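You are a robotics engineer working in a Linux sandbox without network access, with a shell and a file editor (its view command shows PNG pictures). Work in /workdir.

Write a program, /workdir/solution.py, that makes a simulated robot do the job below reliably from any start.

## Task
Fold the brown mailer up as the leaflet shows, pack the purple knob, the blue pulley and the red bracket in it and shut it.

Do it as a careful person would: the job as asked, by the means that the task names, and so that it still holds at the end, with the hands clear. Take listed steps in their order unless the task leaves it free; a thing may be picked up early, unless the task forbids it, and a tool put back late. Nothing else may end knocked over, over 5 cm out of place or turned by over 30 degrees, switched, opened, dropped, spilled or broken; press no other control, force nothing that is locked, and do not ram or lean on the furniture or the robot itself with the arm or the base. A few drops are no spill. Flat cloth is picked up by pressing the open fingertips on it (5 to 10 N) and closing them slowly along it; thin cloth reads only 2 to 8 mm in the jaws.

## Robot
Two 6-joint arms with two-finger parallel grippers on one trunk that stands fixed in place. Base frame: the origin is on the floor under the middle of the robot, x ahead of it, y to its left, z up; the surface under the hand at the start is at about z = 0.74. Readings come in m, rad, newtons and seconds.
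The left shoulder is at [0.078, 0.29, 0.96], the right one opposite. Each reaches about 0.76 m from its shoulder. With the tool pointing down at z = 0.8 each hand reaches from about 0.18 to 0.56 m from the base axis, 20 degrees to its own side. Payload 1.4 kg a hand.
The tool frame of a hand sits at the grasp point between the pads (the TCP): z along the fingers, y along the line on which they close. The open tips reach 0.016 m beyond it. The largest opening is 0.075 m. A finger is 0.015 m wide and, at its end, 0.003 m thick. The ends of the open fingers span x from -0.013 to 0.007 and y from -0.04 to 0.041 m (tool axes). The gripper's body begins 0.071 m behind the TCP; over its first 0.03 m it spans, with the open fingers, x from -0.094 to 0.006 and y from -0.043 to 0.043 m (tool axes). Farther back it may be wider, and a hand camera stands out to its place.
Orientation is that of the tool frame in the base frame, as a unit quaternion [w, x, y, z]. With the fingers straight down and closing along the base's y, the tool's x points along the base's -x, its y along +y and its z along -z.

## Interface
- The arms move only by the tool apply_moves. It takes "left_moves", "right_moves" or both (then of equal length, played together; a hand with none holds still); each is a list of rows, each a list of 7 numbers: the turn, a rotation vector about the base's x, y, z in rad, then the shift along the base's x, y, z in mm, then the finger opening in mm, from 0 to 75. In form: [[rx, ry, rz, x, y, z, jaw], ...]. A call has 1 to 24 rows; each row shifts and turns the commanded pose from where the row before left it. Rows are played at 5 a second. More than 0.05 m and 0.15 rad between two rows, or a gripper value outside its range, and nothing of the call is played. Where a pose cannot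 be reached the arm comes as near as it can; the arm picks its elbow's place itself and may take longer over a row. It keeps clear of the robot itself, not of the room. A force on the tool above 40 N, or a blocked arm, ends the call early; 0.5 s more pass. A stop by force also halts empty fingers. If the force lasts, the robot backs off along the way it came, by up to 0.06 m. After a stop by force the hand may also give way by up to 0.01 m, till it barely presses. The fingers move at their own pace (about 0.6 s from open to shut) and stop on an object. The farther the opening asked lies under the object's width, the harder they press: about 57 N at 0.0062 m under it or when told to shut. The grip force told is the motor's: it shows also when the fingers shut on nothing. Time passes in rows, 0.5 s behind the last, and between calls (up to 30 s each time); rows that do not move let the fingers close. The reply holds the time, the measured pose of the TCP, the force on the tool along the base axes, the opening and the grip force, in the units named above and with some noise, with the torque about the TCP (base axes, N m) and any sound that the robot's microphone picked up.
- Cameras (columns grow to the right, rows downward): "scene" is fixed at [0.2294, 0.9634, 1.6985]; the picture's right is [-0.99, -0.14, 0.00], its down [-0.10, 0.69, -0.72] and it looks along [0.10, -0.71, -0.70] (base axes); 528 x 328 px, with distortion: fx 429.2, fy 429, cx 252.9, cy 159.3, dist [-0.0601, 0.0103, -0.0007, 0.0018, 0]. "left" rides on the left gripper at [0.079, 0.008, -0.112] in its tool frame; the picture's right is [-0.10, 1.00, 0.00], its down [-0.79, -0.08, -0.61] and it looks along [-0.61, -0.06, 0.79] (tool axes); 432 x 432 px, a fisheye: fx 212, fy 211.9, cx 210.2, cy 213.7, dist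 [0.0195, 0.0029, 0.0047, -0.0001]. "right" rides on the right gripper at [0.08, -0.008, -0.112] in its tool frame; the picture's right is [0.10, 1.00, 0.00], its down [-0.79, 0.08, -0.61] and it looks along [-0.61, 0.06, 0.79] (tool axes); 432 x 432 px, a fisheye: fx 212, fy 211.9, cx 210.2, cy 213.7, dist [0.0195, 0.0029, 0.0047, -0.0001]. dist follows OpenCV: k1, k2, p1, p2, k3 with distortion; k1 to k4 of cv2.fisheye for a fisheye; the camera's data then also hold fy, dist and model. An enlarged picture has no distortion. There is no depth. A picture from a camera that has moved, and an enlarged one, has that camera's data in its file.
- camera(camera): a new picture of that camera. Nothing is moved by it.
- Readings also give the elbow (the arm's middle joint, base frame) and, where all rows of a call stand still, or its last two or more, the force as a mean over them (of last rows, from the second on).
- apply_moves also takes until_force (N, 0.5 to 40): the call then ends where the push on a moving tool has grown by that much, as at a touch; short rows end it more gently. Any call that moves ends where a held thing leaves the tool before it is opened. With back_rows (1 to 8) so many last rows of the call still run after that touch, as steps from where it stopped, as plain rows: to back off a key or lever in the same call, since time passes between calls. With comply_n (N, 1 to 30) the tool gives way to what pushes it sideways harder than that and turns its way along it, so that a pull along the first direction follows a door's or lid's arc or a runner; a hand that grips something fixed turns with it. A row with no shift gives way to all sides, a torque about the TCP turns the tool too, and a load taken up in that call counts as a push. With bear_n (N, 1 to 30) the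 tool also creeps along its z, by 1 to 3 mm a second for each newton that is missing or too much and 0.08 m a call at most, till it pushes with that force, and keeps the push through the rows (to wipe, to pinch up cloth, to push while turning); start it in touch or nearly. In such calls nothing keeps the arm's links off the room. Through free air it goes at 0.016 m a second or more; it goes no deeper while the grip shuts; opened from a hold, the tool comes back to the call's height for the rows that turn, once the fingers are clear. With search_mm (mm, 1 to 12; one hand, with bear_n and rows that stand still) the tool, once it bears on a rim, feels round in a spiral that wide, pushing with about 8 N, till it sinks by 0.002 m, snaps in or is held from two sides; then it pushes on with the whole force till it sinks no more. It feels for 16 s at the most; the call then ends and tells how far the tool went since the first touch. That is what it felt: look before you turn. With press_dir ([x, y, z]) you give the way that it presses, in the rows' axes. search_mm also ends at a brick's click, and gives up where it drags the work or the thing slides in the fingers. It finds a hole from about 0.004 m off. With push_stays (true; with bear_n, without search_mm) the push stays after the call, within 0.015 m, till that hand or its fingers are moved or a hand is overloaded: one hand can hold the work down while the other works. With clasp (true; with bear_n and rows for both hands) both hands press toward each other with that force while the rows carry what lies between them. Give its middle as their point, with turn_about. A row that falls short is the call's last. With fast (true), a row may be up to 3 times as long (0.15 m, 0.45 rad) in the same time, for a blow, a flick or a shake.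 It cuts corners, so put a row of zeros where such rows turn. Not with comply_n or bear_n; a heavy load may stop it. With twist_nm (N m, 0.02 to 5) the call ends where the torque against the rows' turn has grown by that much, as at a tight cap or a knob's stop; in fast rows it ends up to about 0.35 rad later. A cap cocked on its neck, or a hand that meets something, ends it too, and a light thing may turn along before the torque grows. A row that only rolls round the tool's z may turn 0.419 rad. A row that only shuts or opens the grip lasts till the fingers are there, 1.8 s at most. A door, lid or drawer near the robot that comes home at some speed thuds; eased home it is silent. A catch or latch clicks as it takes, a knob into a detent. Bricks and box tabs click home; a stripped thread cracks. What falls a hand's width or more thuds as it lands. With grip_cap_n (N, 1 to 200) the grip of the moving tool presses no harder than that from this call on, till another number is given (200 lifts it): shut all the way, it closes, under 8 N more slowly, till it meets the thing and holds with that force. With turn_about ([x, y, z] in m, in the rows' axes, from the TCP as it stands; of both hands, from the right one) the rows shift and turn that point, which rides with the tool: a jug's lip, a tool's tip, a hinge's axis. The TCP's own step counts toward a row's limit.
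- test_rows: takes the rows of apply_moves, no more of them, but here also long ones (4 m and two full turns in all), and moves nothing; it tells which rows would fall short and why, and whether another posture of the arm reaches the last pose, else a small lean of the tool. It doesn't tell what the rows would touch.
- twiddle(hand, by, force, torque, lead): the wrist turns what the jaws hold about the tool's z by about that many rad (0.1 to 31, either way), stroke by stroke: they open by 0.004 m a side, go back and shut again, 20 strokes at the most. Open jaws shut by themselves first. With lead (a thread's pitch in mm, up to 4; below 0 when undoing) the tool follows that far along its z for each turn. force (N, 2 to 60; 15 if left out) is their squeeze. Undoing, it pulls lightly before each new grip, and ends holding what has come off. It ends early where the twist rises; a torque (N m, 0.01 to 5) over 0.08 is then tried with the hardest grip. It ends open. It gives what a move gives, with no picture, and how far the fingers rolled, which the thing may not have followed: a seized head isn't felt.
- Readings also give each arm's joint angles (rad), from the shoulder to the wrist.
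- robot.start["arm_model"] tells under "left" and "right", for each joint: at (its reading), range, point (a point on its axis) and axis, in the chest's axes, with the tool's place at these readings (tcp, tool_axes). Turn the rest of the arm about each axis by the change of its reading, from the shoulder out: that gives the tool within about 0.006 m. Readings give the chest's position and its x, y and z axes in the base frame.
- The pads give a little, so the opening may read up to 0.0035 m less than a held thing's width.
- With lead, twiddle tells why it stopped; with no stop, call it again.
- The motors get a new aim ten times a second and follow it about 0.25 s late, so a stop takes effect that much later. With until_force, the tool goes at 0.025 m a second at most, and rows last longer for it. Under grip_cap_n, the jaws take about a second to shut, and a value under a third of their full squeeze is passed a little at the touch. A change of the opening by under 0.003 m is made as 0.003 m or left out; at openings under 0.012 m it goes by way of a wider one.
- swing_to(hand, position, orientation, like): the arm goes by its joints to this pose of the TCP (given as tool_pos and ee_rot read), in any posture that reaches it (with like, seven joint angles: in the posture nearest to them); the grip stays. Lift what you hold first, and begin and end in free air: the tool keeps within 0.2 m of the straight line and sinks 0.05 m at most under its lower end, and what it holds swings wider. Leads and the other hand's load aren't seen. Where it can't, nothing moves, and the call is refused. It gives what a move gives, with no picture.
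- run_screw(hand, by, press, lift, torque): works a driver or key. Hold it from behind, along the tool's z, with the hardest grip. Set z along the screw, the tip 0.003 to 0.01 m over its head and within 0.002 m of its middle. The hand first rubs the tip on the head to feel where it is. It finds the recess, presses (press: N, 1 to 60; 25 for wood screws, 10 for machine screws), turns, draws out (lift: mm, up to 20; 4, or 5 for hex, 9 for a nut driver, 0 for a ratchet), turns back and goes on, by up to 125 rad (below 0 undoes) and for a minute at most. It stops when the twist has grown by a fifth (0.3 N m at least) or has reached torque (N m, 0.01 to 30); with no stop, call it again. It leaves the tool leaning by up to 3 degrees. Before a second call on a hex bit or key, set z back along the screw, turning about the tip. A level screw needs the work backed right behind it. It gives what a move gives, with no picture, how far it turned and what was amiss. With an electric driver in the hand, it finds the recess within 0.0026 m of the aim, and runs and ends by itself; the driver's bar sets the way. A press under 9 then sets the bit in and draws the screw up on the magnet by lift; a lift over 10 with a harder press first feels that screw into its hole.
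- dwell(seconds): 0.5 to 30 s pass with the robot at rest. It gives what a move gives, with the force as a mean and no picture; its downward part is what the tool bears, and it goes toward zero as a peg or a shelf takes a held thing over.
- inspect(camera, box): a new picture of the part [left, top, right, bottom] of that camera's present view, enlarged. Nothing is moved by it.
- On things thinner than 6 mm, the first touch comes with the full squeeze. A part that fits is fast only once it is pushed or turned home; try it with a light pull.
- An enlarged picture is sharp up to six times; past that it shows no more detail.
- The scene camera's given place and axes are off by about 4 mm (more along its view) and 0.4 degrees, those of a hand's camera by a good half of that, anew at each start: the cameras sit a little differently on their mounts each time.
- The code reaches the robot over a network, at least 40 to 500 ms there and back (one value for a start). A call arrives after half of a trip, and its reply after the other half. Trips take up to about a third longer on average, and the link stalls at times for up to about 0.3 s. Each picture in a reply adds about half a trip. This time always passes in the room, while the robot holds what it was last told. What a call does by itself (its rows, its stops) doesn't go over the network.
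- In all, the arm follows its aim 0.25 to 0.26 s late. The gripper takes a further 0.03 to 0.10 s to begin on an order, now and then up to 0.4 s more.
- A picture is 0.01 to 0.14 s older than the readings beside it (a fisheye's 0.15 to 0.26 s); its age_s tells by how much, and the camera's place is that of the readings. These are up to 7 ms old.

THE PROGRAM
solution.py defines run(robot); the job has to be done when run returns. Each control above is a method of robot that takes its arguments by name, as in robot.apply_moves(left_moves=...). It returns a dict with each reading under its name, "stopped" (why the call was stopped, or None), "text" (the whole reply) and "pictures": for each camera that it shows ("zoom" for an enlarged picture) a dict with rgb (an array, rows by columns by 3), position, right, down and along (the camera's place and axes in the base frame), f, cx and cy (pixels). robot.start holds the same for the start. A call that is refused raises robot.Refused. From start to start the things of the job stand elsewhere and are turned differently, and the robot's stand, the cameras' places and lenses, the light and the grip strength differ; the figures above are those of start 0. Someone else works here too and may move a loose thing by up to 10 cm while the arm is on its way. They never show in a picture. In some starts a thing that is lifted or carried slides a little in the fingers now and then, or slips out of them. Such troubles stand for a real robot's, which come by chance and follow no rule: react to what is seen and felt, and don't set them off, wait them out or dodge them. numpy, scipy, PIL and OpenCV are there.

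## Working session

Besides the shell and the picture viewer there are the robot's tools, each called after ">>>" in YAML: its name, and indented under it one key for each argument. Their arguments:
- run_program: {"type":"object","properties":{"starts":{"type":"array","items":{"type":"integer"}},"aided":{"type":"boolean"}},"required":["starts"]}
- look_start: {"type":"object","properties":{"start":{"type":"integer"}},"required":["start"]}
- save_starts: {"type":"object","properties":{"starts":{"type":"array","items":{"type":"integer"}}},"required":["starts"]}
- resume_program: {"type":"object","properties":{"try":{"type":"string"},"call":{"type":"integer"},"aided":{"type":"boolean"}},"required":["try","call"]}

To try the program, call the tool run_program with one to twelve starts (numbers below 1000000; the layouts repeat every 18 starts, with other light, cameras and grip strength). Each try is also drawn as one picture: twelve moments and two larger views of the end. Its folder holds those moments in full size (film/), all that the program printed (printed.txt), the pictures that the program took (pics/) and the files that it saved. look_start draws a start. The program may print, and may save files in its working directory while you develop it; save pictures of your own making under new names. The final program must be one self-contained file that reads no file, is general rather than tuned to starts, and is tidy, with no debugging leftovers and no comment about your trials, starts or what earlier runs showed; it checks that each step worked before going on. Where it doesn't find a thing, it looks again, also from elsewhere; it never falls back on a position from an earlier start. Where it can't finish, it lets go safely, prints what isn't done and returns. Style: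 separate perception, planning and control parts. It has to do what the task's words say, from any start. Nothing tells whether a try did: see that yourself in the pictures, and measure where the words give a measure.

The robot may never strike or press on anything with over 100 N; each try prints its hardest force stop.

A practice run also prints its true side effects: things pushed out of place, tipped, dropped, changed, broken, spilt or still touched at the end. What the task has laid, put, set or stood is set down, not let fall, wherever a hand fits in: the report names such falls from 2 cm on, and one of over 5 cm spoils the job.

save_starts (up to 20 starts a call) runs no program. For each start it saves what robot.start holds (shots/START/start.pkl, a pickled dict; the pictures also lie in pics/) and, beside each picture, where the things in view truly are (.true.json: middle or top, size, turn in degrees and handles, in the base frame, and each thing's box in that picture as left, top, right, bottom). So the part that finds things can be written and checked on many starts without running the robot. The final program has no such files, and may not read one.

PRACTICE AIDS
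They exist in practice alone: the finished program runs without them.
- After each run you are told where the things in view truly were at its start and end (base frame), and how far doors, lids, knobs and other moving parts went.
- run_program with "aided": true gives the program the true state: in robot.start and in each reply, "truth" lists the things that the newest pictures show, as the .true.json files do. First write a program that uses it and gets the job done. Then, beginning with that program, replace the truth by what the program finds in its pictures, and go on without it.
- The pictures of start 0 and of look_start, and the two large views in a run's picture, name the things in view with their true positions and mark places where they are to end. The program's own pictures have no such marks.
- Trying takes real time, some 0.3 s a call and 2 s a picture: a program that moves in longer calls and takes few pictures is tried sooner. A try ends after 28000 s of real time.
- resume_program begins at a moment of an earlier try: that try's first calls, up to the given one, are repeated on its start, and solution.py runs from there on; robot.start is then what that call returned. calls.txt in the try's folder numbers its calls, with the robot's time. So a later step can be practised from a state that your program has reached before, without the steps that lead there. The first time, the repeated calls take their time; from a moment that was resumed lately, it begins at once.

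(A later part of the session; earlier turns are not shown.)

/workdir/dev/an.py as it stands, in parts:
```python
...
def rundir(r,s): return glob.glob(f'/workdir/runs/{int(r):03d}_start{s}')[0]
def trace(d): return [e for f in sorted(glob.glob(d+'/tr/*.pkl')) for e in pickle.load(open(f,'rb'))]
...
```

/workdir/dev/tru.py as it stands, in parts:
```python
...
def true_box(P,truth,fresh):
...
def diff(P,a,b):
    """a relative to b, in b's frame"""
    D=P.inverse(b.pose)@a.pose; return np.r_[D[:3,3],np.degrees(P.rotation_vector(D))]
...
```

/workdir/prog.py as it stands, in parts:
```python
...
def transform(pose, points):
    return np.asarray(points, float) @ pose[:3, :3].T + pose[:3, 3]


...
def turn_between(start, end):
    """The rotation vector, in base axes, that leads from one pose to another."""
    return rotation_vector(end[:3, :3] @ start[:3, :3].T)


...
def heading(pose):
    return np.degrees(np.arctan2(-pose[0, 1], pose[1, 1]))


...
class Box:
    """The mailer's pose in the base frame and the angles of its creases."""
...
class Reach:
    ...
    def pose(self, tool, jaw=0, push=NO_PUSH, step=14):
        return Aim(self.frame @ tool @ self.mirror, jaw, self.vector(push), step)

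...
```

```bash
cd /workdir && sed -n 260,530p src/7_*.py; cat src/9_job.py
```

```text
        bench.move({helper: [grip.aim(pose, 88), grip.aim(pose, 88, down(12))]}, front=88)
        self.fold_ears()
        bench.expect(back=bench.box["back"] - 6)
        bench.look_out([hand])
        pose = bench.box.pose
        grip.refit(pose)
        lifting = [grip.aim(shift(z=z) @ pose, 88, step=20) for z in (0, 18, 35, 50)]
        self.get_under_flap(lifting, Box(pose @ tilt(24), {"front": 64}))
        bench.move({hand: [self.curl(36, force=1), self.curl(46, force=1)], helper: [grip.aim(pose, 92, down(12))]},
                   wait=3, front=92, **hand.own_folds(outer=46))
        bench.move({hand: [self.curl(30), self.curl(12), self.low(245, 10), self.low(250, 70)]},
                   back=bench.box["back"] - 4, **hand.own_folds(outer=18))
        self.nudge_back()
        bench.look_out([hand])
        bench.move({hand: [self.low(230, 130), self.low(245, 30), self.low(235, 5), self.low(205, 5, 10), self.curl(25)]})
        self.roll()
        self.lock()

    def fold_second(self, place):
        """The helper holds the finished wall of the other side."""
        bench, hand, helper = self.bench, self.hand, self.helper
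        slide_by_wall(bench, helper, place)
        self.fold_ears()
        bench.look_out([hand])
        hinge = transform(bench.box.pose, (0, 98.3 * helper.side, CARD / 2))
        rolls = [turn_about(hinge, hand.side * bench.box.pose[:3, 0], angle) for angle in (0, 3, 6, 9)]
        self.get_under_flap([helper.aim.eased().but(pose=roll @ helper.aim.pose) for roll in rolls], Box(rolls[-1] @ bench.box.pose))
        self.roll()
        self.lock()


def take_front_wall(bench, hand, v):
    grip, pose, front = FrontGrip(hand, v), bench.box.pose, bench.box["front"]
    astride = grip.aim(pose, front, jaw=40)
    off = astride.backed_off(60, 30)
    bench.move({hand: [bench.reach(hand).beside(off, (0, 130, 40)), off, astride]})
    bench.move({hand: [astride.but(jaw=12), astride.but(jaw=0), astride.but(jaw=0), grip.aim(pose, front, down(10))]}, wait=2)
    bench.confirm_hold(hand, "front wall", ONE_CARD)


def take_side_wall(bench, hand):
    reach, turn = bench.reach(hand), attitude(0, -28)
    astride = reach.tip((-5, WALL_V, 24), turn, 40, step=14)
    bench.move({hand: [reach.tip((-40, 110, 130), turn, 40), reach.tip((-25, WALL_V, 85), turn, 40), astride,
                       astride.but(jaw=15), reach.tip((-5, WALL_V, 24), turn)]}, wait=3)
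    bench.confirm_hold(hand, "side wall", DOUBLE_WALL)


def slide_by_wall(bench, hand, place):
    """Slides the box by its finished wall on this hand's side, and keeps it pressed down there."""
    helper = bench.other(hand)
    if not hand.hold:
        bench.look_out([hand])
        take_side_wall(bench, hand)
    if helper.hold:
        bench.release(helper, 36, 60)
    start, grip = bench.box.pose, inverse(bench.box.pose) @ hand.aim.pose
    lookout = Reach(helper, start).pose(LOOKOUT, helper.aim.jaw, step=40)
    bench.move({helper: [lookout]})
    way = [shift(z=3) @ start, shift(z=3) @ place, place]
    bench.move({hand: [Aim(pose @ grip, step=16) for pose in way] + [Aim(place @ grip, push=down(10))],
                helper: [Reach(helper, place).pose(LOOKOUT, helper.aim.jaw, step=16)]}, pose=place)
    bench.look([helper])


class Porter:
    """Moves the parts: out of the way before the folding, and into the box after it."""

    GRIP_HEIGHT = 2

    def __init__(self, bench, layout):
        self.bench, self.layout = bench, layout

    def others(self, part):
        return [pose for name, pose in self.bench.parts.items() if name != part.name]

    def sight(self, part, hand, within):
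        """Looks for a part round the place where it should be."""
        pose, overlap = find_part([self.bench.driver.picture(hand)], part, self.bench.parts[part.name][:3, 3], within)
        return pose if overlap > 0.5 else None

    def pick(self, part, box=None):
        """Takes the part from the table and returns the grasp."""
        bench = self.bench
        for _ in range(4):
            believed = bench.parts[part.name]
            hand, room = self.layout.hand_for(believed), Room(bench.mat, self.others(part), box)
            grasp = room.best_grasp(hand, believed[:3, 3], grip_yaws(part, believed))[0]
            halfway, hover = grasp.way_from(hand.aim, believed[:3, 3], Room.HOVER, Room.OPENING, 40)
            bench.move({hand: [halfway, hover, grasp.aim(believed[:3, 3], 70, Room.OPENING)]}, wait=2)
            seen = self.sight(part, hand, 160)
            if seen is None:
                bench.move({hand: [hover]})
                bench.parts[part.name] = Survey(bench).search_part(part)
                continue
            bench.parts[part.name] = seen
            yaw = min(grip_yaws(part, seen), key=lambda option: abs(option - grasp.yaw))
            if np.linalg.norm((seen - believed)[:3, 3]) < 15 and abs(yaw - grasp.yaw) < 20:
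                return self.grip(part, replace(grasp, yaw=yaw))
            bench.move({hand: [hover]})
        raise Setback(f"the {part.name} does not stay in one place")

    def grip(self, part, grasp):
        bench, hand, place = self.bench, grasp.hand, self.bench.parts[part.name][:3, 3]
        astride = grasp.aim(place, self.GRIP_HEIGHT, Room.OPENING, step=8)
        bench.move({hand: [grasp.aim(place, 35, Room.OPENING), astride, astride, astride.but(jaw=0)]}, wait=3)
        bench.confirm_hold(hand, part.name, part.widths)
        return grasp

    def set_down(self, grasp, place, floor=0):
        """Lowers the held part until it stands, opens the jaws a little and leaves."""
        bench, hand = self.bench, grasp.hand
        height = floor + self.GRIP_HEIGHT
        bench.move({hand: [grasp.aim(place, height + 22, step=14), grasp.aim(place, height, step=6),
                           grasp.aim(place, height, push=down(4))]}, wait=1)
        opened = grasp.aim(place, height, hand.width + 9)
        hand.hold = None
        bench.move({hand: [opened.but(jaw=0), opened, opened, grasp.aim(place, 40, opened.jaw, step=12),
                           grasp.aim(place, Room.HOVER, opened.jaw)]}, wait=2)

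    def clear_the_way(self):
        bench = self.bench
        for part in PARTS * 2:
            if self.layout.in_the_way(part, bench.parts[part.name]):
                self.put_aside(part)

    def put_aside(self, part):
        bench = self.bench
        grasp = self.pick(part)
        origin = bench.parts[part.name]
        spot, setting = self.layout.waiting_place(grasp, origin[:3, 3], self.others(part))
        height = Room(bench.mat).carrying_height(origin[:3, 3], spot)
        lifted = grasp.aim(origin[:3, 3], height, step=14)
        bench.move({grasp.hand: [lifted] + setting.way_from(lifted, spot, height, step=20)})
        self.set_down(setting, spot)
        bench.parts[part.name] = on_table(*spot, heading(origin) + setting.yaw - grasp.yaw)
        seen = self.sight(part, grasp.hand, 160)
        bench.parts[part.name] = Survey(bench).search_part(part) if seen is None else seen

    def is_inside(self, part):
        u, v, _ = transform(inverse(self.bench.box.pose), self.bench.parts[part.name][:3, 3])
        return abs(u) < BACK_U and abs(v) < WING_V

    def pack(self, part):
        bench = self.bench
        bench.move({hand: [beside_box(hand, bench.box.pose, Room.OPENING)] for hand in bench.hands})
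        grasp = self.pick(part, bench.box.pose)
        hand, origin = grasp.hand, bench.parts[part.name][:3, 3]
        placing = Grasp(hand, heading(bench.box.pose), Room.PACKING_LEAN)
        slot, before_slot = (transform(bench.box.pose, (*part.slot, 0) + np.array(offset)) for offset in ((0, 0, 0), (-8, 0, 0)))
        bench.move({hand: [grasp.aim(origin, Room.HOVER, step=14), beside_box(hand, bench.box.pose),
                           placing.aim(before_slot, 80, step=20)]})
        self.set_down(placing, slot, CARD)
        bench.parts[part.name] = on_table(*slot[:2])
        seen = self.sight(part, hand, 80)
        bench.move({hand: [beside_box(hand, bench.box.pose, hand.aim.jaw)]})
        bench.parts[part.name] = Survey(bench).search_part(part) if seen is None else seen
        if not self.is_inside(part):
            raise Setback(f"the {part.name} did not land in the box")


class Lid:
    """Bends the tuck flap and the wings in and shuts the lid with the tuck flap held back."""

    def __init__(self, bench, hand):
        self.bench, self.hand, self.helper = bench, hand, bench.other(hand)

    def stance(self):
        return {crease: self.bench.box[crease] for crease in ("back", "lid")}

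    def hold_lid(self):
        bench, hand, reach = self.bench, self.hand, self.bench.reach(self.hand)
        turn = square_attitude(86, 0, 48)
        tool = make_pose(turn, transform(panel_pose("lid", self.stance()), [LID_U + 85, 66, CARD / 2]) - turn @ PAD_MIDDLE)
        astride = reach.pose(tool, 50, step=20)
        off = astride.backed_off(75)
        bench.move({hand: [reach.beside(off, (-70, 40, 0)), reach.beside(off, (0, 25, 0)), astride]})
        bench.move({hand: [astride.but(jaw=12), astride.but(jaw=0), astride.but(jaw=0), reach.pose(tool, push=down(7))]}, wait=2)
        bench.confirm_hold(hand, "lid", ONE_CARD)

    def bend(self, hand, aims, **options):
        """Moves one hand while the other, which holds the box, pushes against it."""
        holder = self.bench.other(hand)
        self.bench.move({hand: aims, holder: [self.steady.but(push=self.steady.push - 0.8 * aim.push) for aim in aims]}, **options)

    def bend_tuck(self):
        bench, hand, reach = self.bench, self.helper, self.bench.reach(self.helper)
        self.steady = self.hand.aim

        def push(angle, force=0, jaw=50, gap=0):
            folds = {**self.stance(), "tuck": angle}
            turn = square_attitude(np.interp(angle, [0, 90], [80, 74]), np.interp(angle, [0, 20, 50], [10, 8, 0]),
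                                   np.interp(angle, [0, 40, 90, 130], [40, 34, 20, 18]))
            tool = behind("tuck", folds, (TUCK_U + 44, 18), turn, jaw, 1, gap)
            return reach.pose(tool, jaw, force * panel_pose("tuck", folds)[:3, 2], 12)

        first, last = push(0, gap=14), push(70)
        bench.move({hand: [reach.beside(first, (-90, 110, 30)), reach.beside(first, (0, 110, 30)), first.but(step=25)]})
        self.bend(hand, [push(0), push(8, 4.5), push(18, 6), push(30, 6), push(44, 6), push(58, 6), push(72, 6), push(86, 5.5),
                         push(100, 5), push(114, 4.5, 44), push(126, 4, 38)], wait=2, tuck=126)
        bench.driver.dwell(6)
        self.bend(hand, [push(110, 2, 44), push(90, 1), last, reach.beside(last, (0, 90, 20))], tuck=76)

    def bend_wing(self, hand):
        bench, reach = self.bench, self.bench.reach(hand)
        self.steady = bench.other(hand).aim

        def push(angle, force=0, jaw=60, gap=0):
            folds = {**self.stance(), "wing": angle}
            turn = square_attitude(84, np.interp(angle, [90, 150], [-2, -9]), np.interp(angle, [90, 150], [54, 56]))
            tool = behind("wing", folds, (LID_U + 72, WING_V + 38), turn, jaw, 1, gap)
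            return reach.pose(tool, jaw, force * panel_pose("wing", folds)[:3, 2], 12)

        first, last = push(0, gap=14), push(90)
        bench.move({hand: [reach.beside(first, (-10, 50, 40)), reach.beside(first, (0, 40, 20)), first.but(step=25)]})
        self.bend(hand, [push(0), push(8, 2.8), push(18, 4), push(30, 4), push(44, 4), push(58, 4), push(72, 4), push(86, 3.6),
                         push(103, 3.2), push(120, 3, 50), push(138, 2, 36), push(150, 1, 26), push(160, 0, 18)],
                  wait=2, **hand.own_folds(wing=160))
        bench.driver.dwell(6)
        self.bend(hand, [push(140, 1, 34), push(115, 1, 50), last, reach.beside(last, (0, 40, 15))], **hand.own_folds(wing=94))

    def bend_flaps(self):
        bench, hand, helper = self.bench, self.hand, self.helper
        bench.look_out(bench.hands)
        self.hold_lid()
        bench.look([helper])
        self.bend_tuck()
        bench.look_out([helper])
        self.bend_wing(helper)
        bench.look_out([helper])
        take_front_wall(bench, helper, 30)
        bench.release(hand, 50, 75)
        bench.look_out([hand])
        self.bend_wing(hand)
        bench.look_out([hand])
        bench.release(helper, 36, 50)

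    def shut(self):
        bench, hand = self.bench, self.helper
        bench.look_out(bench.hands)
        reach, back, lid, tuck = bench.reach(hand), bench.box["back"], bench.box["lid"], bench.box["tuck"]

        def cage(lid_angle, tuck_angle, lean, depth, force=0, jaw=None):
            tool, jaw = cage_pose(back, lid_angle, tuck_angle, lean, depth, jaw)
            return reach.pose(tool, jaw, down(force), 10)

        def on_lid(lid_angle, force=0, jaw=62, lean=0, gap=0):
            tool = behind("lid", {"back": back, "lid": lid_angle}, (LID_U + 84, -10), square_attitude(-90, lean, 26), jaw, 1, gap)
            return reach.pose(tool, jaw, down(force), 8)

        first = cage(lid, tuck, 0, 24, jaw=32)
        bench.move({self.hand: [bench.reach(self.hand).pose(viewing((-110, 380, 220), (20, 0, 80)), step=40)],
                    hand: [reach.beside(first, (-110, 60, 20)), reach.beside(first, (-60, 10, 35)), reach.beside(first, (0, 0, 25))]})
        bench.move({hand: [first, cage(lid + 2, 105, 0, 25, 7, 30), cage(lid + 5, 132, 0, 30, 7)]}, tuck=140)
        bench.move({hand: [cage(angle, 132, lean, 30, force) for angle, lean, force
                           in ((14, 0, 7), (24, -2, 6), (36, -8, 5), (48, -16, 4), (60, -24, 3), (70, -30, 3), (76, -33, 3))]},
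                   wait=2, lid=72)
        bench.move({hand: [on_lid(76, 3, 50, -18), on_lid(77, 4)]}, tuck=100)
        bench.move({hand: [on_lid(83, 5), on_lid(90, 6), on_lid(91, 14)]}, lid=91, tuck=92)
        bench.driver.dwell(10)
        bench.move({hand: [on_lid(91), on_lid(91, gap=50)]})
        bench.look_out(bench.hands)


# ======================================================================================
# The job
# ======================================================================================


class Job:
    """Does the steps in their order and tries a step again after a setback."""

    ATTEMPTS = 3

    def __init__(self, robot):
        self.bench = Bench(robot)
        self.layout = self.long_walls = None
        self.done = 0

    def steps(self):
        return [("finding the mailer and the parts", self.survey), ("making room", self.make_room),
                ("folding the back wall", self.back_wall), ("folding the front wall", self.front_wall),
                ("folding the first side", self.first_side), ("folding the second side", self.second_side),
                ("packing the parts", self.pack), ("bending the lid's flaps", self.flaps), ("shutting the lid", self.shut)]

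    def survey(self):
        survey = Survey(self.bench)
        survey.calibrate()
        survey.find_parts()

    def make_room(self):
        bench = self.bench
        self.layout = Layout(bench.hands, bench.mat, bench.box.pose)
        self.long_walls = LongWalls(bench, self.layout.leader, self.layout.first)
        bench.move({hand: [Reach(hand, self.layout.packing).tip((-30, 230, 150), attitude(0, -20), step=40)] for hand in bench.hands})
        Porter(bench, self.layout).clear_the_way()

    def back_wall(self):
        self.long_walls.bring_to_place()
        self.long_walls.crease_back()

    def front_wall(self):
        self.long_walls.fold_front()

    def first_side(self):
        SideWall(self.bench, self.layout.leader).fold_first()

    def second_side(self):
        SideWall(self.bench, self.layout.follower).fold_second(self.layout.second)

    def pack(self):
        bench, porter = self.bench, Porter(self.bench, self.layout)
        if self.layout.leader.hold:
            slide_by_wall(bench, self.layout.leader, self.layout.packing)
            bench.release(self.layout.leader)
        bench.look_out(bench.hands)
        for part in PARTS:
            if not porter.is_inside(part):
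                porter.pack(part)

    def flaps(self):
        Lid(self.bench, self.layout.leader).bend_flaps()

    def shut(self):
        Lid(self.bench, self.layout.leader).shut()

    def recover(self):
        """Sets down what is held, takes both hands out of the way and looks at the mailer anew."""
        try:
            self.bench.withdraw()
            if self.done:
                self.bench.look_out(self.bench.hands)
        except (Setback, self.bench.driver.robot.Refused) as trouble:
            print(f"While recovering: {trouble}")

    def attempt(self, name, step):
        for _ in range(self.ATTEMPTS):
            try:
                step()
                return True
            except (Setback, self.bench.driver.robot.Refused) as trouble:
                print(f"While {name}: {trouble}")
                self.recover()
        return False

    def run(self):
        steps = self.steps()
        while self.done < len(steps) and self.attempt(*steps[self.done]):
            self.done += 1
        if self.done < len(steps):
            print("Not done:", "; ".join(name for name, _ in steps[self.done:]))


def run(robot):
    Job(robot).run()
```

```bash
cd /workdir && cat dev/har.py dev/an.py dev/tru.py dev/ed.py dev/build.py; cat solution.py; ls runs/062_start13 runs/062_start13/tr | head -80
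```

```text
"""dev harness: runs prog.py's Job with a trace and checkpoints"""
import sys,os,pickle,time,traceback,numpy as np
sys.path[:0]=['/workdir','/workdir/dev']
import prog as P
TRACE=[]; S=dict(calls=0,t=0,chunk=0,truth=None,reply=None)
class Spy:
    def __init__(s,robot): s._r=robot; s.start=robot.start; s.Refused=robot.Refused
    def __getattr__(s,name):
        f=getattr(s._r,name)
        def call(**kw):
            S['calls']+=1; r=f(**kw)
            if 't' in r: S['t']=r['t']; S['reply']=r
            if 'truth' in r: S['truth']=r['truth']
            if name=='camera': TRACE.append(dict(kind='raw',call=S['calls'],camera=kw['camera'],data=r['pictures'][kw['camera']],truth=r.get('truth')))
            if name!='camera' and (r.get('stopped') or r.get('heard') or 'fall short' in r['text']):
                note(name,'stop',r.get('stopped'),'heard',r.get('heard'),r['text'][:400] if name=='test_rows' else '')
            return r
        return call
def where():
    f=sys._getframe(2)
    while f.f_code.co_name in('move','bend','release','look_out','look','_look','_move'): f=f.f_back
    return f'{f.f_code.co_name}:{f.f_lineno}'
def note(*a): TRACE.append(dict(kind='note',call=S['calls'],t=S['t'],text=' '.join(map(str,a))))
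def snap(kind,tag,b,**kw):
    r=S['reply'] or {}
    TRACE.append(dict(kind=kind,tag=tag,call=S['calls'],t=S['t'],cpu=time.process_time(),box=(b.box.pose,dict(b.box.folds)),parts=dict(b.parts),truth=S['truth'],
        hands={h.name:dict(tool=h.tool(),aim=h.aim.pose,jaw=h.aim.jaw,push=h.aim.push,width=h.width,hold=h.hold and h.hold.thing,joints=h.joints,camera=h.arm.camera(h.joints),force=r.get(h.name+'_wrist_force')) for h in b.hands},**kw))
_move0,_look0=P.Bench.move,P.Bench.look
def _move(b,aims,*a,**k):
    tag=where()
    try: _move0(b,aims,*a,**k)
    finally: snap('move',tag,b,moved=[h.name for h in aims])
def _look(b,hands,*a,**k):
    tag=where(); guess=(b.box.pose,dict(b.box.folds))
    try: return _look0(b,hands,*a,**k)
    finally: snap('look',tag,b,guess=guess,eyes=[h.name for h in hands],fit=S.pop('fit',None))
_refit0=P.refit_box
def _refit(*a,**k):
    s=_refit0(*a,**k); S['fit']=(s.hits,s.agreement,a[2],a[3]); return s
P.Bench.move,P.Bench.look,P.refit_box=_move,_look,_refit
def flush():
    if TRACE: os.makedirs('tr',exist_ok=True); pickle.dump(TRACE,open(f"tr/{S['calls']:04d}.pkl",'wb')); TRACE.clear()
def checkpoint(job,name):
    d=job.bench.driver; r=d.robot; d.robot=None; os.makedirs('ck',exist_ok=True)
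    pickle.dump((job,S['calls']),open(f"ck/{S['calls']:04d}_{name}.pkl",'wb')); d.robot=r; flush()
def go(robot,ck=None,until=None,fix=None,attempts=None):
    spy=Spy(robot)
    if ck:
        import glob
        job,S['calls']=pickle.load(open(glob.glob(f'/workdir/runs/{ck}*')[0],'rb')); job.bench.driver.robot=spy
        if fix: fix(job)
    else: job=P.Job(spy)
    if attempts: P.Job.ATTEMPTS=attempts
    attempt0,recover0=P.Job.attempt,P.Job.recover
    class Halt(Exception): pass
    def attempt(self,name,step):
        ok=attempt0(self,name,step); note('STEP',name,ok); snap('step',name,self.bench)
        if ok:
            self.done+=1; checkpoint(self,step.__name__); self.done-=1
        if step.__name__==until: raise Halt
        return ok
    def recover(self):
        note('SETBACK',repr(sys.exc_info()[1])); flush(); return recover0(self)
    P.Job.attempt,P.Job.recover=attempt,recover
    try: job.run()
    except Halt: pass
    except Exception: note('CRASH',traceback.format_exc()); print(traceback.format_exc()[-500:])
    finally: flush(); print('t',S['t'],'calls',S['calls'],'cpu',round(time.process_time()))
"""trace analysis"""
import sys,glob,pickle,numpy as np,cv2
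sys.path[:0]=['/workdir','/workdir/dev']
import prog as P, tru
def rundir(r,s): return glob.glob(f'/workdir/runs/{int(r):03d}_start{s}')[0]
def trace(d): return [e for f in sorted(glob.glob(d+'/tr/*.pkl')) for e in pickle.load(open(f,'rb'))]
def ck(d,name): return pickle.load(open(glob.glob(d+f'/ck/*_{name}.pkl')[0],'rb'))[0]
def dirs(r): return sorted(glob.glob(f'/workdir/runs/{int(r):03d}_start*'),key=lambda d:int(d.split('start')[-1]))
def startno(d): return int(d.split('start')[-1])
"""truth helpers for the new program"""
import numpy as np, cv2, sys
from scipy.optimize import least_squares
np.set_printoptions(precision=1,suppress=True,linewidth=200)
NAMES={'front':'front wall','back':'back wall','lid':'lid','tuck':'tuck flap'}; PIV={'front':(-61.5,0),'back':(61.5,0),'lid':(119,0),'tuck':(238.6,0)}
for n,w,s in (('','left',1),('_r','right',-1)):
    NAMES.update({'back_ear'+n:w+' back ear','front_ear'+n:w+' front ear','outer'+n:w+' outer wall','top'+n:w+' wall top','inner'+n:w+' inner wall','wing'+n:w+' lid wing'})
    PIV.update({'back_ear'+n:(91,95*s),'front_ear'+n:(-91.3,95*s),'outer'+n:(0,98.3*s),'top'+n:(0,156.4*s),'inner'+n:(0,163*s),'wing'+n:(177,87*s)})
def flat_box(P,t): return P.on_table(1000*t['centre'][0],1000*t['centre'][1],(t['yaw']+180)%180-90)
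def true_box(P,truth,fresh):
    T={k:truth['brown mailer '+v] for k,v in NAMES.items() if 'brown mailer '+v in fresh}
    A={k:truth['brown mailer '+v]['now'] for k,v in NAMES.items() if 'brown mailer '+v in truth}; free=[k for k in ('front','back','lid') if k not in T]
    m=truth['brown mailer']; B0=flat_box(P,m)
    def un(x): return P.Box(B0@P.make_pose(P.rotation(x[3:6]/200),x[:3]),{**A,**{k:A.get(k,0)+x[6+i] for i,k in enumerate(free)}})
    def res(x):
        b=un(x); r=[P.transform(b.pose,[0,0,1.4])-1000*np.array(m['centre'])] if 'brown mailer' in fresh else []
        for k,t in T.items():
            F=b.panel(k); r.append(P.transform(F,[*PIV[k],1.4])-1000*np.array(t['pivot'])); r.append(60*(F[:3,:3]@P.PANELS[k].axis-t['axis']))
        return np.r_[np.ravel(r),x[6:]*0.02,x[:6]*0.002]
    return un(least_squares(res,np.zeros(6+len(free)),method='lm' if len(T)>2 else 'trf').x)
def diff(P,a,b):
    """a relative to b, in b's frame"""
    D=P.inverse(b.pose)@a.pose; return np.r_[D[:3,3],np.degrees(P.rotation_vector(D))]
def fmt(v): return ','.join(f'{x:.0f}' for x in v).replace('-0','0')
def overlay(P,pic,boxes,scale=1.5,text='',cols=((0,255,255),(255,0,255),(255,255,0))):
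    im=cv2.resize((255*(pic.rgb[:,:,::-1]/255)**0.8).astype(np.uint8),None,fx=scale,fy=scale,interpolation=cv2.INTER_CUBIC)
    for b,c in zip(boxes,cols):
        for L in P.OUTLINE.polygons(b): cv2.polylines(im,[np.clip(((pic.project(L)+.5)*scale-.5)*8,-1e5,1e5).astype(np.int32)],True,c,1,cv2.LINE_AA,3)
    im=im[::-1,::-1].copy() if pic.fisheye else im
    cv2.putText(im,text,(4,16),0,0.55,(0,255,0),1,cv2.LINE_AA); return im
def sheet(ims,cols,path='/workdir/view/a.png'):
    h,w=max(i.shape[0] for i in ims),max(i.shape[1] for i in ims); ims=[np.pad(i,((0,h-i.shape[0]),(0,w-i.shape[1]),(0,0))) for i in ims]
    while len(ims)%cols: ims.append(ims[0]*0)
    cv2.imwrite(path,np.vstack([np.hstack(ims[i:i+cols]) for i in range(0,len(ims),cols)]))
def start_truth(s):
    import json
    return {t['name']:t for c in ['scene','left','right'] for t in json.load(open(f'/workdir/shots/{s}/pics/000_{c}.true.json'))['things']}
def sub(p,*pairs):
    p='/workdir/src/'+p; s=open(p).read()
    for a,b in zip(pairs[::2],pairs[1::2]):
        assert s.count(a)==1,(p,a,s.count(a)); s=s.replace(a,b)
    open(p,'w').write(s)
def between(p,a,b,new):
    p='/workdir/src/'+p; s=open(p).read(); assert s.count(a)==1,(p,a,s.count(a)); i=s.index(a); j=s.index(b,i) if b else len(s)
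    open(p,'w').write(s[:i]+new+s[j:])
"""concatenate src/*.py -> prog.py"""
import glob
open('/workdir/prog.py','w').write(''.join(open(f).read() for f in sorted(glob.glob('/workdir/src/*.py'))).rstrip()+'\n')
import sys; sys.path.insert(0,'/workdir/dev')
import har
def run(robot): har.go(robot,attempts=2)
runs/062_start13:
calls.txt
ck
film
film.png
pics
printed.txt
solution.py
tr

runs/062_start13/tr:
0028.pkl
0042.pkl
0074.pkl
0080.pkl
0110.pkl
0116.pkl
```

```bash
cd /workdir && cat > dev/pt.py <<'EOF'
"""print a trace: pt.py RUN START [from_call] [to_call] [creases,comma]"""
import sys,numpy as np
sys.path.insert(0,'/workdir/dev')
import an,tru; P=an.P
SHORT={'front':'F','back':'B','lid':'L','tuck':'T','wing':'w','wing_r':'wR','outer':'o','outer_r':'oR','top':'t','top_r':'tR','inner':'i','inner_r':'iR','front_ear':'fe','front_ear_r':'feR','back_ear':'be','back_ear_r':'beR'}
def truths(d,tr=None):
    """yield (entry, merged truth, true box)"""
    merged={}
    for e in (tr or an.trace(d)):
        tb=None
        if e.get('truth'):
            fresh={t['name']:t for t in e['truth']}; merged={**merged,**fresh}
            if e['kind']!='raw' and 'brown mailer' in merged:
                try: tb=tru.true_box(P,merged,fresh)
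                except Exception as x: tb=None
        yield e,merged,tb
def show(d,a=0,b=9999,only=None):
    last={}
    for e,m,tb in truths(d):
        if not a<=e['call']<=b: continue
        if e['kind']=='note': print('   #',e['call'],e['text'][:230]); continue
        if e['kind']=='raw': continue
        bel=P.Box(*e['box']); s=f"{e['call']} {e['t']:.0f}s {'LOOK ' if e['kind']=='look' else ''}{e['tag']}"
        if tb is not None:
            s+=f" T({tb.pose[0,3]:.0f},{tb.pose[1,3]:.0f},{P.heading(tb.pose):.0f}) d[{tru.fmt(tru.diff(P,tb,bel))}]"
            for k in SHORT:
                v=tb[k]
                if (only and SHORT[k] in only) or abs(v-last.get(k,0))>2.5 or (e['kind']=='look' and abs(v-bel[k])>5):
                    s+=f" {SHORT[k]}{v:.0f}"+(f"/{bel[k]:.0f}" if abs(v-bel[k])>3 else ''); last[k]=v
        if e['kind']=='look' and e['fit']: s+=f" fit {e['fit'][0]} {e['fit'][1]:.2f}"
        if e['kind']=='move':
            for n,h in e['hands'].items():
                if n in e['moved'] or h['hold']:
                    er=P.transform(h['tool'],[0,0,16])-P.transform(h['aim'],[0,0,16]); rot=np.degrees(np.linalg.norm(P.turn_between(h['tool'],h['aim'])))
                    s+=f" |{n[0].upper()} e{tru.fmt(bel.pose[:3,:3].T@er)} r{rot:.0f} w{h['width']:.1f}"
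        print(s)
if __name__=='__main__':
    A=sys.argv; show(an.rundir(A[1],A[2]),int(A[3]) if len(A)>3 else 0,int(A[4]) if len(A)>4 else 9999,A[5].split(',') if len(A)>5 else None)
EOF
python3 dev/pt.py 62 13 40 80; python3 dev/pt.py 62 0 40 200 | head -40
```

```text
41 53s set_down:1780 T(369,-2,-7) d[-4,4,0,0,0,0] |R e-3,1,-2 r0 w49.0
42 53s pick:1752 T(369,-2,-7) d[-4,4,0,0,0,0] |R e-3,1,-2 r0 w49.0
   # 42 SETBACK Setback('the right arm cannot reach its aim')
44 56s withdraw:1301 T(369,-2,-7) d[-4,4,0,0,0,0] |L e0,1,2 r0 w30.1 |R e-5,0,-10 r1 w60.8
46 60s recover:1994 T(369,-2,-7) d[-4,4,0,0,0,0] |L e-1,1,-2 r1 w30.1 |R e-2,1,0 r0 w60.8
48 60s LOOK recover:1994 T(369,-2,-7) d[-2,4,0,0,0,0] fit 315 0.98
50 65s make_room:1957 T(369,-2,-7) d[-2,4,0,0,0,0] |L e0,0,0 r0 w0.0 |R e-1,1,-1 r1 w0.0
52 68s pick:1752 T(369,-2,-7) d[-2,4,0,0,0,0] |R e-3,0,-4 r0 w63.9
55 72s grip:1768 T(369,-2,-7) d[-2,4,0,0,0,0] |R e-2,0,-1 r0 w36.6
57 85s put_aside:1796 T(369,-2,-7) d[-2,4,0,0,0,0] |R e0,0,-1 r1 w36.6
59 89s set_down:1776 T(369,-2,-7) d[-2,4,0,0,0,0] |R e-4,1,-2 r0 w36.6
61 92s set_down:1780 T(369,-2,-7) d[-2,4,0,0,0,0] |R e-1,1,0 r0 w45.6
64 95s pick:1752 T(369,-2,-7) d[-2,4,0,0,0,0] |R e-2,1,-2 r0 w63.5
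67 100s grip:1768 T(369,-2,-7) d[-2,4,0,0,0,0] |R e-4,1,-3 r0 w36.6
69 109s put_aside:1796 T(369,-2,-7) d[-2,4,0,0,0,0] |R e-1,0,0 r0 w36.6
71 112s set_down:1776 T(369,-2,-7) d[-2,4,0,0,0,0] |R e-3,1,-3 r1 w36.6
73 115s set_down:1780 T(369,-2,-7) d[-2,4,0,0,0,0] |R e1,1,-1 r0 w45.6
   # 74 STEP making room True
74 115s making room T(369,-2,-7) d[-2,4,0,0,0,0]
76 119s pry_wing:1433 T(369,-2,-7) d[-1,4,0,0,0,0] |L e0,0,1 r0 w0.0 |R e3,2,8 r1 w45.6
78 119s LOOK pry_wing:1435 T(369,-2,-7) d[-4,3,0,0,0,0] fit 190 0.94
   # 80 apply_moves stop stopped in row 11 (left hand): the arm was blocked (hand on something outside); the commanded pose is now the measured one heard None 
80 124s pry_wing:1443 T(370,-3,-7) d[-3,3,1,0,0,-1] |L e0,0,0 r0 w0.0 |R e0,0,0 r0 w45.6
   # 80 SETBACK Setback('stopped in row 11 (left hand): the arm was blocked (hand on something outside); the commanded pose is now the measured one')
41 42s set_down:1780 T(273,50,-22) d[0,-6,0,0,0,0] |L e-1,-1,-1 r0 w53.0
44 46s pick:1752 T(273,50,-22) d[0,-5,0,0,0,0] |R e-1,-1,-2 r0 w64.3
47 49s grip:1768 T(273,50,-22) d[0,-6,0,0,0,0] |R e-1,-2,-2 r0 w40.1
49 54s put_aside:1796 T(274,50,-21) d[0,-6,0,0,0,0] |R e-1,-1,-1 r0 w40.1
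51 57s set_down:1776 T(274,50,-21) d[0,-6,0,0,0,0] |R e-2,-1,-1 r0 w40.1
53 60s set_down:1780 T(274,50,-21) d[0,-6,0,0,0,0] |R e-1,0,-2 r0 w49.3
58 68s pick:1752 T(273,50,-21) d[0,-6,0,0,0,0] |R e-1,0,-2 r0 w64.3
61 72s grip:1768 T(273,50,-21) d[0,-6,0,0,0,0] |R e-2,-1,-2 r0 w36.7
63 76s put_aside:1796 T(273,50,-22) d[0,-6,0,0,0,0] |R e0,0,-1 r0 w36.7
65 79s set_down:1776 T(273,50,-22) d[0,-6,0,0,0,0] |R e-4,-2,-4 r1 w36.4
67 83s set_down:1780 T(273,50,-22) d[0,-6,0,0,0,0] |R e0,0,0 r0 w45.6
   # 68 STEP making room True
68 83s making room T(273,50,-22) d[0,-6,0,0,0,0]
70 87s pry_wing:1433 T(273,50,-22) d[0,-5,0,0,0,0] |L e0,-1,1 r0 w47.3 |R e1,1,-1 r0 w0.0
72 87s LOOK pry_wing:1435 T(273,50,-22) d[1,-5,0,0,0,0] fit 214 0.96
74 90s pry_wing:1443 T(273,50,-21) d[1,-5,0,0,0,0] |L e-3,0,-1 r0 w46.9 |R e-3,-6,-4 r1 w0.0
76 95s pry_wing:1446 T(273,50,-22) d[1,-5,0,0,0,0] w23/17 |L e-1,1,1 r0 w44.9
78 100s pry_wing:1448 T(273,50,-22) d[1,-5,0,0,0,0] w35 |L e-3,2,2 r0 w2.0
82 106s bring_to_place:1462 T(273,48,-22) d[2,-8,0,0,0,0] |L e-2,0,2 r0 w2.0 |R e-3,-9,-4 r2 w0.0
84 111s bring_to_place:1464 T(272,49,-21) d[1,-7,0,0,0,0] B68/72 L4/0 w20 |L e1,4,-6 r1 w2.0
86 112s bring_to_place:1465 T(272,49,-21) d[1,-7,0,0,0,0] B43/48 L7/0 w29/19 |L e-2,3,-4 r1 w2.0
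88 115s bring_to_place:1466 T(270,41,-20) d[2,-15,2,0,-1,2] |L e-1,-1,-4 r1 w2.0 |R e0,-1,-1 r0 w0.0
90 118s bring_to_place:1468 T(332,104,-35) d[-63,104,10,5,-2,-35] B33/55 L3/0 w40/19 |L e-2,0,0 r1 w2.0 |R e-1,0,0 r0 w0.0
91 118s LOOK bring_to_place:1471 T(333,104,-35) d[-62,104,10,5,-1,-35] B33/55 w40/19 fit 47 0.47
   # 91 SETBACK Setback('the mailer is not to be made out')
93 122s withdraw:1301 T(319,119,-29) d[-76,119,0,0,0,-29] B21/55 L12/0 w21 |L e-1,1,0 r0 w29.6 |R e-1,-1,1 r0 w30.3
95 124s recover:1994 T(319,119,-29) d[-76,119,0,0,0,-29] |L e1,-1,1 r1 w29.6 |R e-1,0,-4 r1 w30.3
97 124s LOOK recover:1994 T(319,119,-29) d[3,-6,0,0,0,0] B21/29 L12/0 fit 244 0.87
99 130s pinch_raised_wing:1455 T(311,114,-27) d[-1,-14,7,0,6,2] w31/25 |L e-2,-2,-7 r8 w2.0
101 136s bring_to_place:1462 T(311,114,-27) d[-2,-14,0,0,0,2] B18/29 |L e-2,-2,-7 r8 w2.0 |R e-1,-11,-5 r2 w0.0
   # 102 test_rows stop None heard None left hand would fall short: row 10 (row 10: joint 5 at its end (1 is at the shoulder); short by 0.008 m and 0.07 rad; another posture of the arm reaches the last pose)
102 136s bring_to_place:1464 T(311,114,-27) d[-2,-14,0,0,0,2] |L e-2,-2,-7 r8 w2.0
   # 102 SETBACK Setback('an arm would meet the robot or the other arm')
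104 138s withdraw:1301 T(310,114,-28) d[-2,-13,0,0,0,2] B21/29 L9/0 w24 |L e-2,-1,-4 r15 w29.9 |R e1,-3,-2 r0 w29.9
106 141s recover:1994 T(310,114,-28) d[-2,-13,0,0,0,2] |L e1,-1,0 r3 w29.9 |R e-1,0,0 r0 w29.9
108 141s LOOK recover:1994 T(310,114,-28) d[2,-4,0,0,0,0] B21/26 L11/0 fit 254 0.89
   # 108 STEP folding the back wall False
108 141s folding the back wall T(310,114,-28) d[2,-4,0,0,0,0]
```

```bash
cd /workdir && python3 dev/pt.py 62 13 80 200 | cut -c1-200 | head -24; for s in 1 6 12 17; do echo == $s; python3 dev/pt.py 62 $s 0 200 | grep -v -E 'pick|grip:|put_aside|set_down|calibrate|make_room|making room|finding' | cut -c1-200| head -18; done
```

```text
   # 80 apply_moves stop stopped in row 11 (left hand): the arm was blocked (hand on something outside); the commanded pose is now the measured one heard None 
80 124s pry_wing:1443 T(370,-3,-7) d[-3,3,1,0,0,-1] |L e0,0,0 r0 w0.0 |R e0,0,0 r0 w45.6
   # 80 SETBACK Setback('stopped in row 11 (left hand): the arm was blocked (hand on something outside); the commanded pose is now the measured one')
82 126s withdraw:1301 T(370,0,-7) d[-3,6,0,0,0,0] |L e-8,2,-8 r2 w30.1 |R e-2,0,-1 r0 w57.7
84 130s recover:1994 T(370,0,-7) d[-3,6,0,0,0,0] |L e-6,3,-8 r2 w30.1 |R e-1,-1,0 r0 w57.7
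86 130s LOOK recover:1994 T(370,0,-7) d[-1,5,0,0,0,-1] fit 304 0.95
88 135s pry_wing:1433 T(370,0,-7) d[-1,5,0,0,0,-1] |L e-5,3,-6 r2 w0.0 |R e0,0,4 r0 w45.9
90 135s LOOK pry_wing:1435 T(370,0,-7) d[-2,6,0,0,0,0] fit 206 0.98
92 139s pry_wing:1443 T(370,0,-7) d[-2,6,0,0,0,0] |L e-12,4,-9 r3 w0.0 |R e-1,-2,-1 r1 w45.6
94 144s pry_wing:1446 T(370,0,-7) d[-2,6,0,0,0,0] wR11/17 |R e-3,-4,-7 r1 w45.9
96 149s pry_wing:1448 T(370,0,-7) d[-2,6,0,0,0,0] wR34 |R e0,-4,3 r1 w2.2
100 156s bring_to_place:1462 T(370,1,-7) d[-1,6,0,0,0,0] |L e-17,7,-8 r3 w0.0 |R e0,-3,3 r1 w1.9
102 161s bring_to_place:1464 T(370,1,-7) d[-2,6,0,0,0,0] B64/72 L6/0 wR23/19 |R e4,-6,-6 r2 w2.2
104 163s bring_to_place:1465 T(371,1,-7) d[-1,6,0,0,0,0] B41/48 L9/0 wR30/19 |R e-1,-5,-4 r1 w2.2
106 166s bring_to_place:1466 T(374,6,-9) d[1,12,2,0,-1,-2] L6/0 |L e-6,3,-6 r2 w0.0 |R e-1,-4,-3 r1 w2.2
108 169s bring_to_place:1468 T(347,-45,18) d[-48,-40,6,-3,-1,18] |L e-6,4,-9 r2 w0.0 |R e-4,2,3 r1 w2.2
109 169s LOOK bring_to_place:1471 T(347,-45,18) d[-15,4,2,0,-4,5] B41/48 L5/0 fit 95 0.64
   # 110 test_rows stop None heard None left hand would fall short: row 17, 18 (row 17: the arm would meet the robot's body; short by 0.032 m and 0.105 rad; no clear posture reaches the last pose from
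110 169s crease_back:1481 T(347,-45,18) d[-15,5,6,-3,0,5] |L e-5,5,-9 r2 w0.0 |R e-4,3,3 r1 w2.2
   # 110 SETBACK Setback('an arm would meet the robot or the other arm')
112 174s withdraw:1301 T(324,-37,14) d[-35,18,0,0,0,0] B24/48 L19/0 wR16/26 |L e-3,5,-6 r2 w30.1 |R e-3,1,-8 r1 w29.5
114 176s recover:1994 T(324,-37,14) d[-35,18,0,0,0,0] |L e-3,7,-10 r2 w30.1 |R e-1,0,0 r0 w29.5
116 176s LOOK recover:1994 T(324,-37,14) d[-35,18,0,0,0,0] B23/48 L19/0 wR16/26 fit 157 0.58
   # 116 STEP folding the back wall False
== 1
68 95s pry_wing:1433 T(351,-34,-13) d[-4,1,0,0,0,0] |L e1,0,2 r0 w0.0 |R e1,0,1 r0 w45.5
70 95s LOOK pry_wing:1435 T(351,-34,-13) d[-2,2,0,0,0,0] fit 184 0.89
   # 72 apply_moves stop stopped in row 11 (left hand): the arm was blocked (hand on something outside); the commanded pose is now the measured one heard None 
72 100s pry_wing:1443 T(351,-34,-13) d[-2,1,0,0,0,0] |L e0,0,0 r0 w0.0 |R e0,0,0 r0 w45.5
   # 72 SETBACK Setback('stopped in row 11 (left hand): the arm was blocked (hand on something outside); the commanded pose is now the measured one')
74 103s withdraw:1301 T(351,-30,-13) d[-2,5,1,0,0,0] |L e-6,2,-9 r2 w29.9 |R e-6,0,-2 r1 w57.5
76 107s recover:1994 T(351,-30,-13) d[-3,5,1,0,0,1] |L e-5,4,-6 r2 w29.9 |R e-1,-2,-1 r0 w57.5
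78 107s LOOK recover:1994 T(351,-30,-13) d[-3,-1,1,0,0,0] fit 320 0.99
80 112s pry_wing:1433 T(351,-30,-13) d[-2,-1,1,0,0,0] |L e-4,2,-5 r2 w0.0 |R e0,-1,-1 r0 w45.3
82 112s LOOK pry_wing:1435 T(351,-30,-13) d[-3,1,1,0,0,0] fit 207 0.99
84 117s pry_wing:1443 T(351,-30,-13) d[-3,1,0,0,0,0] |L e-9,7,-6 r3 w0.0 |R e-2,-2,-1 r0 w45.3
86 122s pry_wing:1446 T(351,-30,-13) d[-3,1,0,0,0,0] wR19 |R e-3,-3,-3 r1 w45.3
88 127s pry_wing:1448 T(351,-30,-13) d[-3,1,0,0,0,0] wR34 |R e-1,-2,1 r1 w2.1
92 135s bring_to_place:1462 T(351,-30,-13) d[-3,2,0,0,0,0] |L e-11,6,-6 r2 w0.0 |R e-1,-1,2 r1 w2.1
94 140s bring_to_place:1464 T(351,-30,-13) d[-4,2,0,0,0,0] B64/72 L7/0 wR22 |R e4,-4,-3 r2 w2.1
96 142s bring_to_place:1465 T(351,-30,-13) d[-3,2,0,0,0,0] B41/48 wR30/19 |R e1,-3,-3 r1 w2.1
98 145s bring_to_place:1466 T(353,-26,-14) d[-3,5,1,0,-1,-1] |L e-3,5,-2 r2 w0.0 |R e0,-2,-2 r1 w2.1
100 149s bring_to_place:1468 T(348,-52,20) d[-47,-52,4,-2,0,20] |L e-4,5,-6 r2 w0.0 |R e-1,0,1 r1 w2.1
== 6
68 95s pry_wing:1433 T(303,69,1) d[-2,-5,0,0,0,0] |L e-3,0,-2 r1 w0.0 |R e1,1,0 r0 w46.0
70 95s LOOK pry_wing:1435 T(303,69,1) d[0,-6,0,0,0,1] fit 193 0.95
72 100s pry_wing:1443 T(303,69,0) d[0,-6,0,0,0,0] |L e-5,4,-4 r1 w0.0 |R e-2,-2,-2 r0 w46.0
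74 105s pry_wing:1446 T(303,69,0) d[0,-6,0,0,0,0] wR18 |R e-2,-2,-4 r0 w46.0
76 110s pry_wing:1448 T(303,69,0) d[0,-6,0,0,0,0] wR35 |R e5,-4,3 r1 w2.1
80 118s bring_to_place:1462 T(299,72,1) d[-4,-3,0,0,0,1] |L e-4,6,-2 r1 w0.0 |R e3,0,3 r1 w2.1
82 123s bring_to_place:1464 T(299,71,1) d[-4,-4,0,0,0,1] B62/72 L9/0 wR23/19 |R e6,-5,-1 r3 w2.1
84 125s bring_to_place:1465 T(299,71,1) d[-4,-4,0,0,0,1] B40/48 wR30/19 |R e1,-4,-1 r2 w2.1
86 128s bring_to_place:1466 T(300,77,-1) d[-3,2,1,0,-1,-1] |L e2,0,0 r0 w0.0 |R e0,-3,0 r0 w2.1
88 132s bring_to_place:1468 T(348,23,21) d[-47,-57,4,-2,0,21] L6/0 wR33/19 |L e0,-1,-1 r0 w0.0 |R e0,0,3 r1 w2.1
89 132s LOOK bring_to_place:1471 T(348,23,21) d[-5,-6,1,0,-1,1] B41/46 L6/0 wR33/26 fit 155 0.95
   # 90 test_rows stop None heard None left hand would fall short: row 19, 20 (row 19: the arm would meet the robot's body; short by 0.015 m and 0.052 rad; no clear posture reaches the last pose from 
90 132s crease_back:1481 T(348,23,21) d[-5,-6,4,-2,0,1] |L e-1,-1,-1 r0 w0.0 |R e0,0,3 r1 w2.1
   # 90 SETBACK Setback('an arm would meet the robot or the other arm')
92 137s withdraw:1301 T(327,28,15) d[-23,6,0,0,0,-5] B22/46 L20/0 wR18/26 |L e1,1,0 r0 w30.2 |R e-3,0,-3 r1 w30.2
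94 140s recover:1994 T(327,28,15) d[-24,6,0,0,0,-5] |L e0,-1,2 r1 w30.2 |R e0,2,0 r0 w30.2
96 140s LOOK recover:1994 T(327,28,15) d[-2,-5,0,0,0,0] B23/37 L19/0 wR18/25 fit 224 0.77
98 147s pinch_raised_wing:1455 T(319,41,12) d[-6,10,5,-2,1,-3] L15/0 wR22/25 |R e0,0,0 r0 w2.1
== 12
58 70s pry_wing:1433 T(355,-9,37) d[7,1,0,0,0,0] |L e0,1,1 r0 w46.1 |R e-4,2,-4 r1 w0.0
60 70s LOOK pry_wing:1435 T(355,-9,37) d[7,0,0,0,0,0] fit 199 0.99
   # 62 apply_moves stop stopped in row 11 (right hand): the arm was blocked (hand on something outside); the commanded pose is now the measured one heard None 
62 74s pry_wing:1443 T(356,-8,37) d[8,0,1,0,0,0] |L e0,0,0 r0 w46.1 |R e0,0,0 r0 w0.0
   # 62 SETBACK Setback('stopped in row 11 (right hand): the arm was blocked (hand on something outside); the commanded pose is now the measured one')
64 76s withdraw:1301 T(355,-12,36) d[5,-3,1,0,0,0] |L e-1,0,0 r0 w57.7 |R e-9,-1,-7 r2 w29.9
66 81s recover:1994 T(355,-13,36) d[5,-4,0,0,0,0] |L e-1,0,1 r0 w57.7 |R e-5,-4,-6 r2 w29.9
68 81s LOOK recover:1994 T(355,-13,36) d[7,1,0,0,0,0] fit 326 1.00
70 85s pry_wing:1433 T(355,-12,36) d[8,1,1,0,0,0] |L e-1,1,-1 r0 w45.8 |R e-6,-1,-4 r1 w0.0
72 85s LOOK pry_wing:1435 T(355,-12,36) d[8,-1,1,0,0,0] fit 197 0.98
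74 88s pry_wing:1443 T(355,-12,36) d[8,-1,0,0,0,0] |L e-3,3,-1 r1 w45.8 |R e-13,-4,-8 r4 w0.0
76 93s pry_wing:1446 T(355,-13,36) d[8,-1,0,0,0,0] w16 |L e-3,7,-1 r1 w45.8
78 98s pry_wing:1448 T(355,-13,36) d[8,-1,0,0,0,0] w34 |L e2,1,3 r1 w2.0
82 104s bring_to_place:1462 T(356,-13,36) d[8,-2,0,0,0,0] |L e2,1,3 r1 w2.0 |R e-13,-5,-8 r3 w0.0
84 109s bring_to_place:1464 T(357,-13,36) d[9,-2,2,0,-2,-1] B61/72 L8/0 w24/19 |L e8,1,3 r4 w2.0
86 111s bring_to_place:1465 T(357,-13,35) d[9,-2,0,0,0,-1] B40/48 L11/0 w30/19 |L e4,1,-1 r2 w2.3
88 113s bring_to_place:1466 T(362,-17,37) d[10,-8,1,0,-1,1] L8/0 |L e3,0,0 r1 w2.0 |R e-5,-3,-3 r2 w0.0
90 117s bring_to_place:1468 T(355,11,-19) d[-40,56,4,2,0,-19] |L e-2,0,2 r1 w2.0 |R e-2,-4,-3 r2 w0.0
== 17
44 55s pry_wing:1433 T(374,-89,2) d[-7,9,0,0,0,0] |L e-3,2,-3 r1 w46.0 |R e-2,-1,-3 r0 w0.0
46 55s LOOK pry_wing:1435 T(374,-89,2) d[-8,11,0,0,0,0] fit 129 0.70
48 59s pry_wing:1443 T(374,-89,2) d[-8,11,0,0,0,0] |L e-2,2,-2 r0 w46.0 |R e-6,-3,-4 r1 w0.0
50 64s pry_wing:1446 T(374,-89,2) d[-8,11,0,0,0,0] w27/17 |L e-2,0,-1 r1 w46.0
52 69s pry_wing:1448 T(374,-89,2) d[-8,11,0,0,0,0] w36 |L e3,5,2 r1 w2.3
56 76s bring_to_place:1462 T(373,-91,1) d[-9,10,0,0,0,0] |L e3,3,3 r0 w2.3 |R e-6,-6,0 r2 w0.0
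58 81s bring_to_place:1464 T(373,-91,1) d[-9,10,0,0,0,0] B60/72 L11/0 w22/19 |L e7,5,0 r2 w2.3
60 82s bring_to_place:1465 T(373,-91,1) d[-9,10,0,0,0,0] B41/48 w29/19 |L e1,5,1 r1 w2.3
62 85s bring_to_place:1466 T(374,-94,2) d[-8,7,1,0,-1,1] L7/0 |L e1,4,1 r1 w2.3 |R e1,1,2 r1 w0.0
64 88s bring_to_place:1468 T(338,-35,-23) d[-57,70,1,0,-1,-23] w36/19 |L e-2,2,-1 r1 w2.3 |R e-1,0,2 r1 w0.0
65 88s LOOK bring_to_place:1471 T(339,-36,-23) d[-11,5,0,0,-1,0] B40/45 L6/0 w36/22 fit 116 0.87
   # 66 test_rows stop None heard None right hand would fall short: row 19, 20 (row 19: the arm would meet the robot's body; short by 0.023 m and 0.07 rad; no clear posture reaches the last pose from 
66 88s crease_back:1481 T(339,-36,-23) d[-11,5,1,0,-1,0] |L e-3,1,-1 r1 w2.3 |R e-1,0,2 r1 w0.0
   # 66 SETBACK Setback('an arm would meet the robot or the other arm')
68 93s withdraw:1301 T(333,-41,-18) d[-14,-2,0,0,0,4] B22/45 L19/0 w30/22 |L e-5,1,-5 r1 w30.0 |R e0,0,-1 r0 w30.0
70 95s recover:1994 T(333,-41,-18) d[-14,-2,0,0,0,4] |L e-1,0,2 r0 w30.0 |R e-1,-1,2 r0 w30.0
72 95s LOOK recover:1994 T(333,-41,-18) d[-7,6,0,0,0,0] B22/36 L19/0 w30/22 fit 255 0.83
74 101s pinch_raised_wing:1455 T(327,-46,-16) d[-11,0,3,1,0,2] L14/0 w20 |L e-1,1,-5 r1 w1.9
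```

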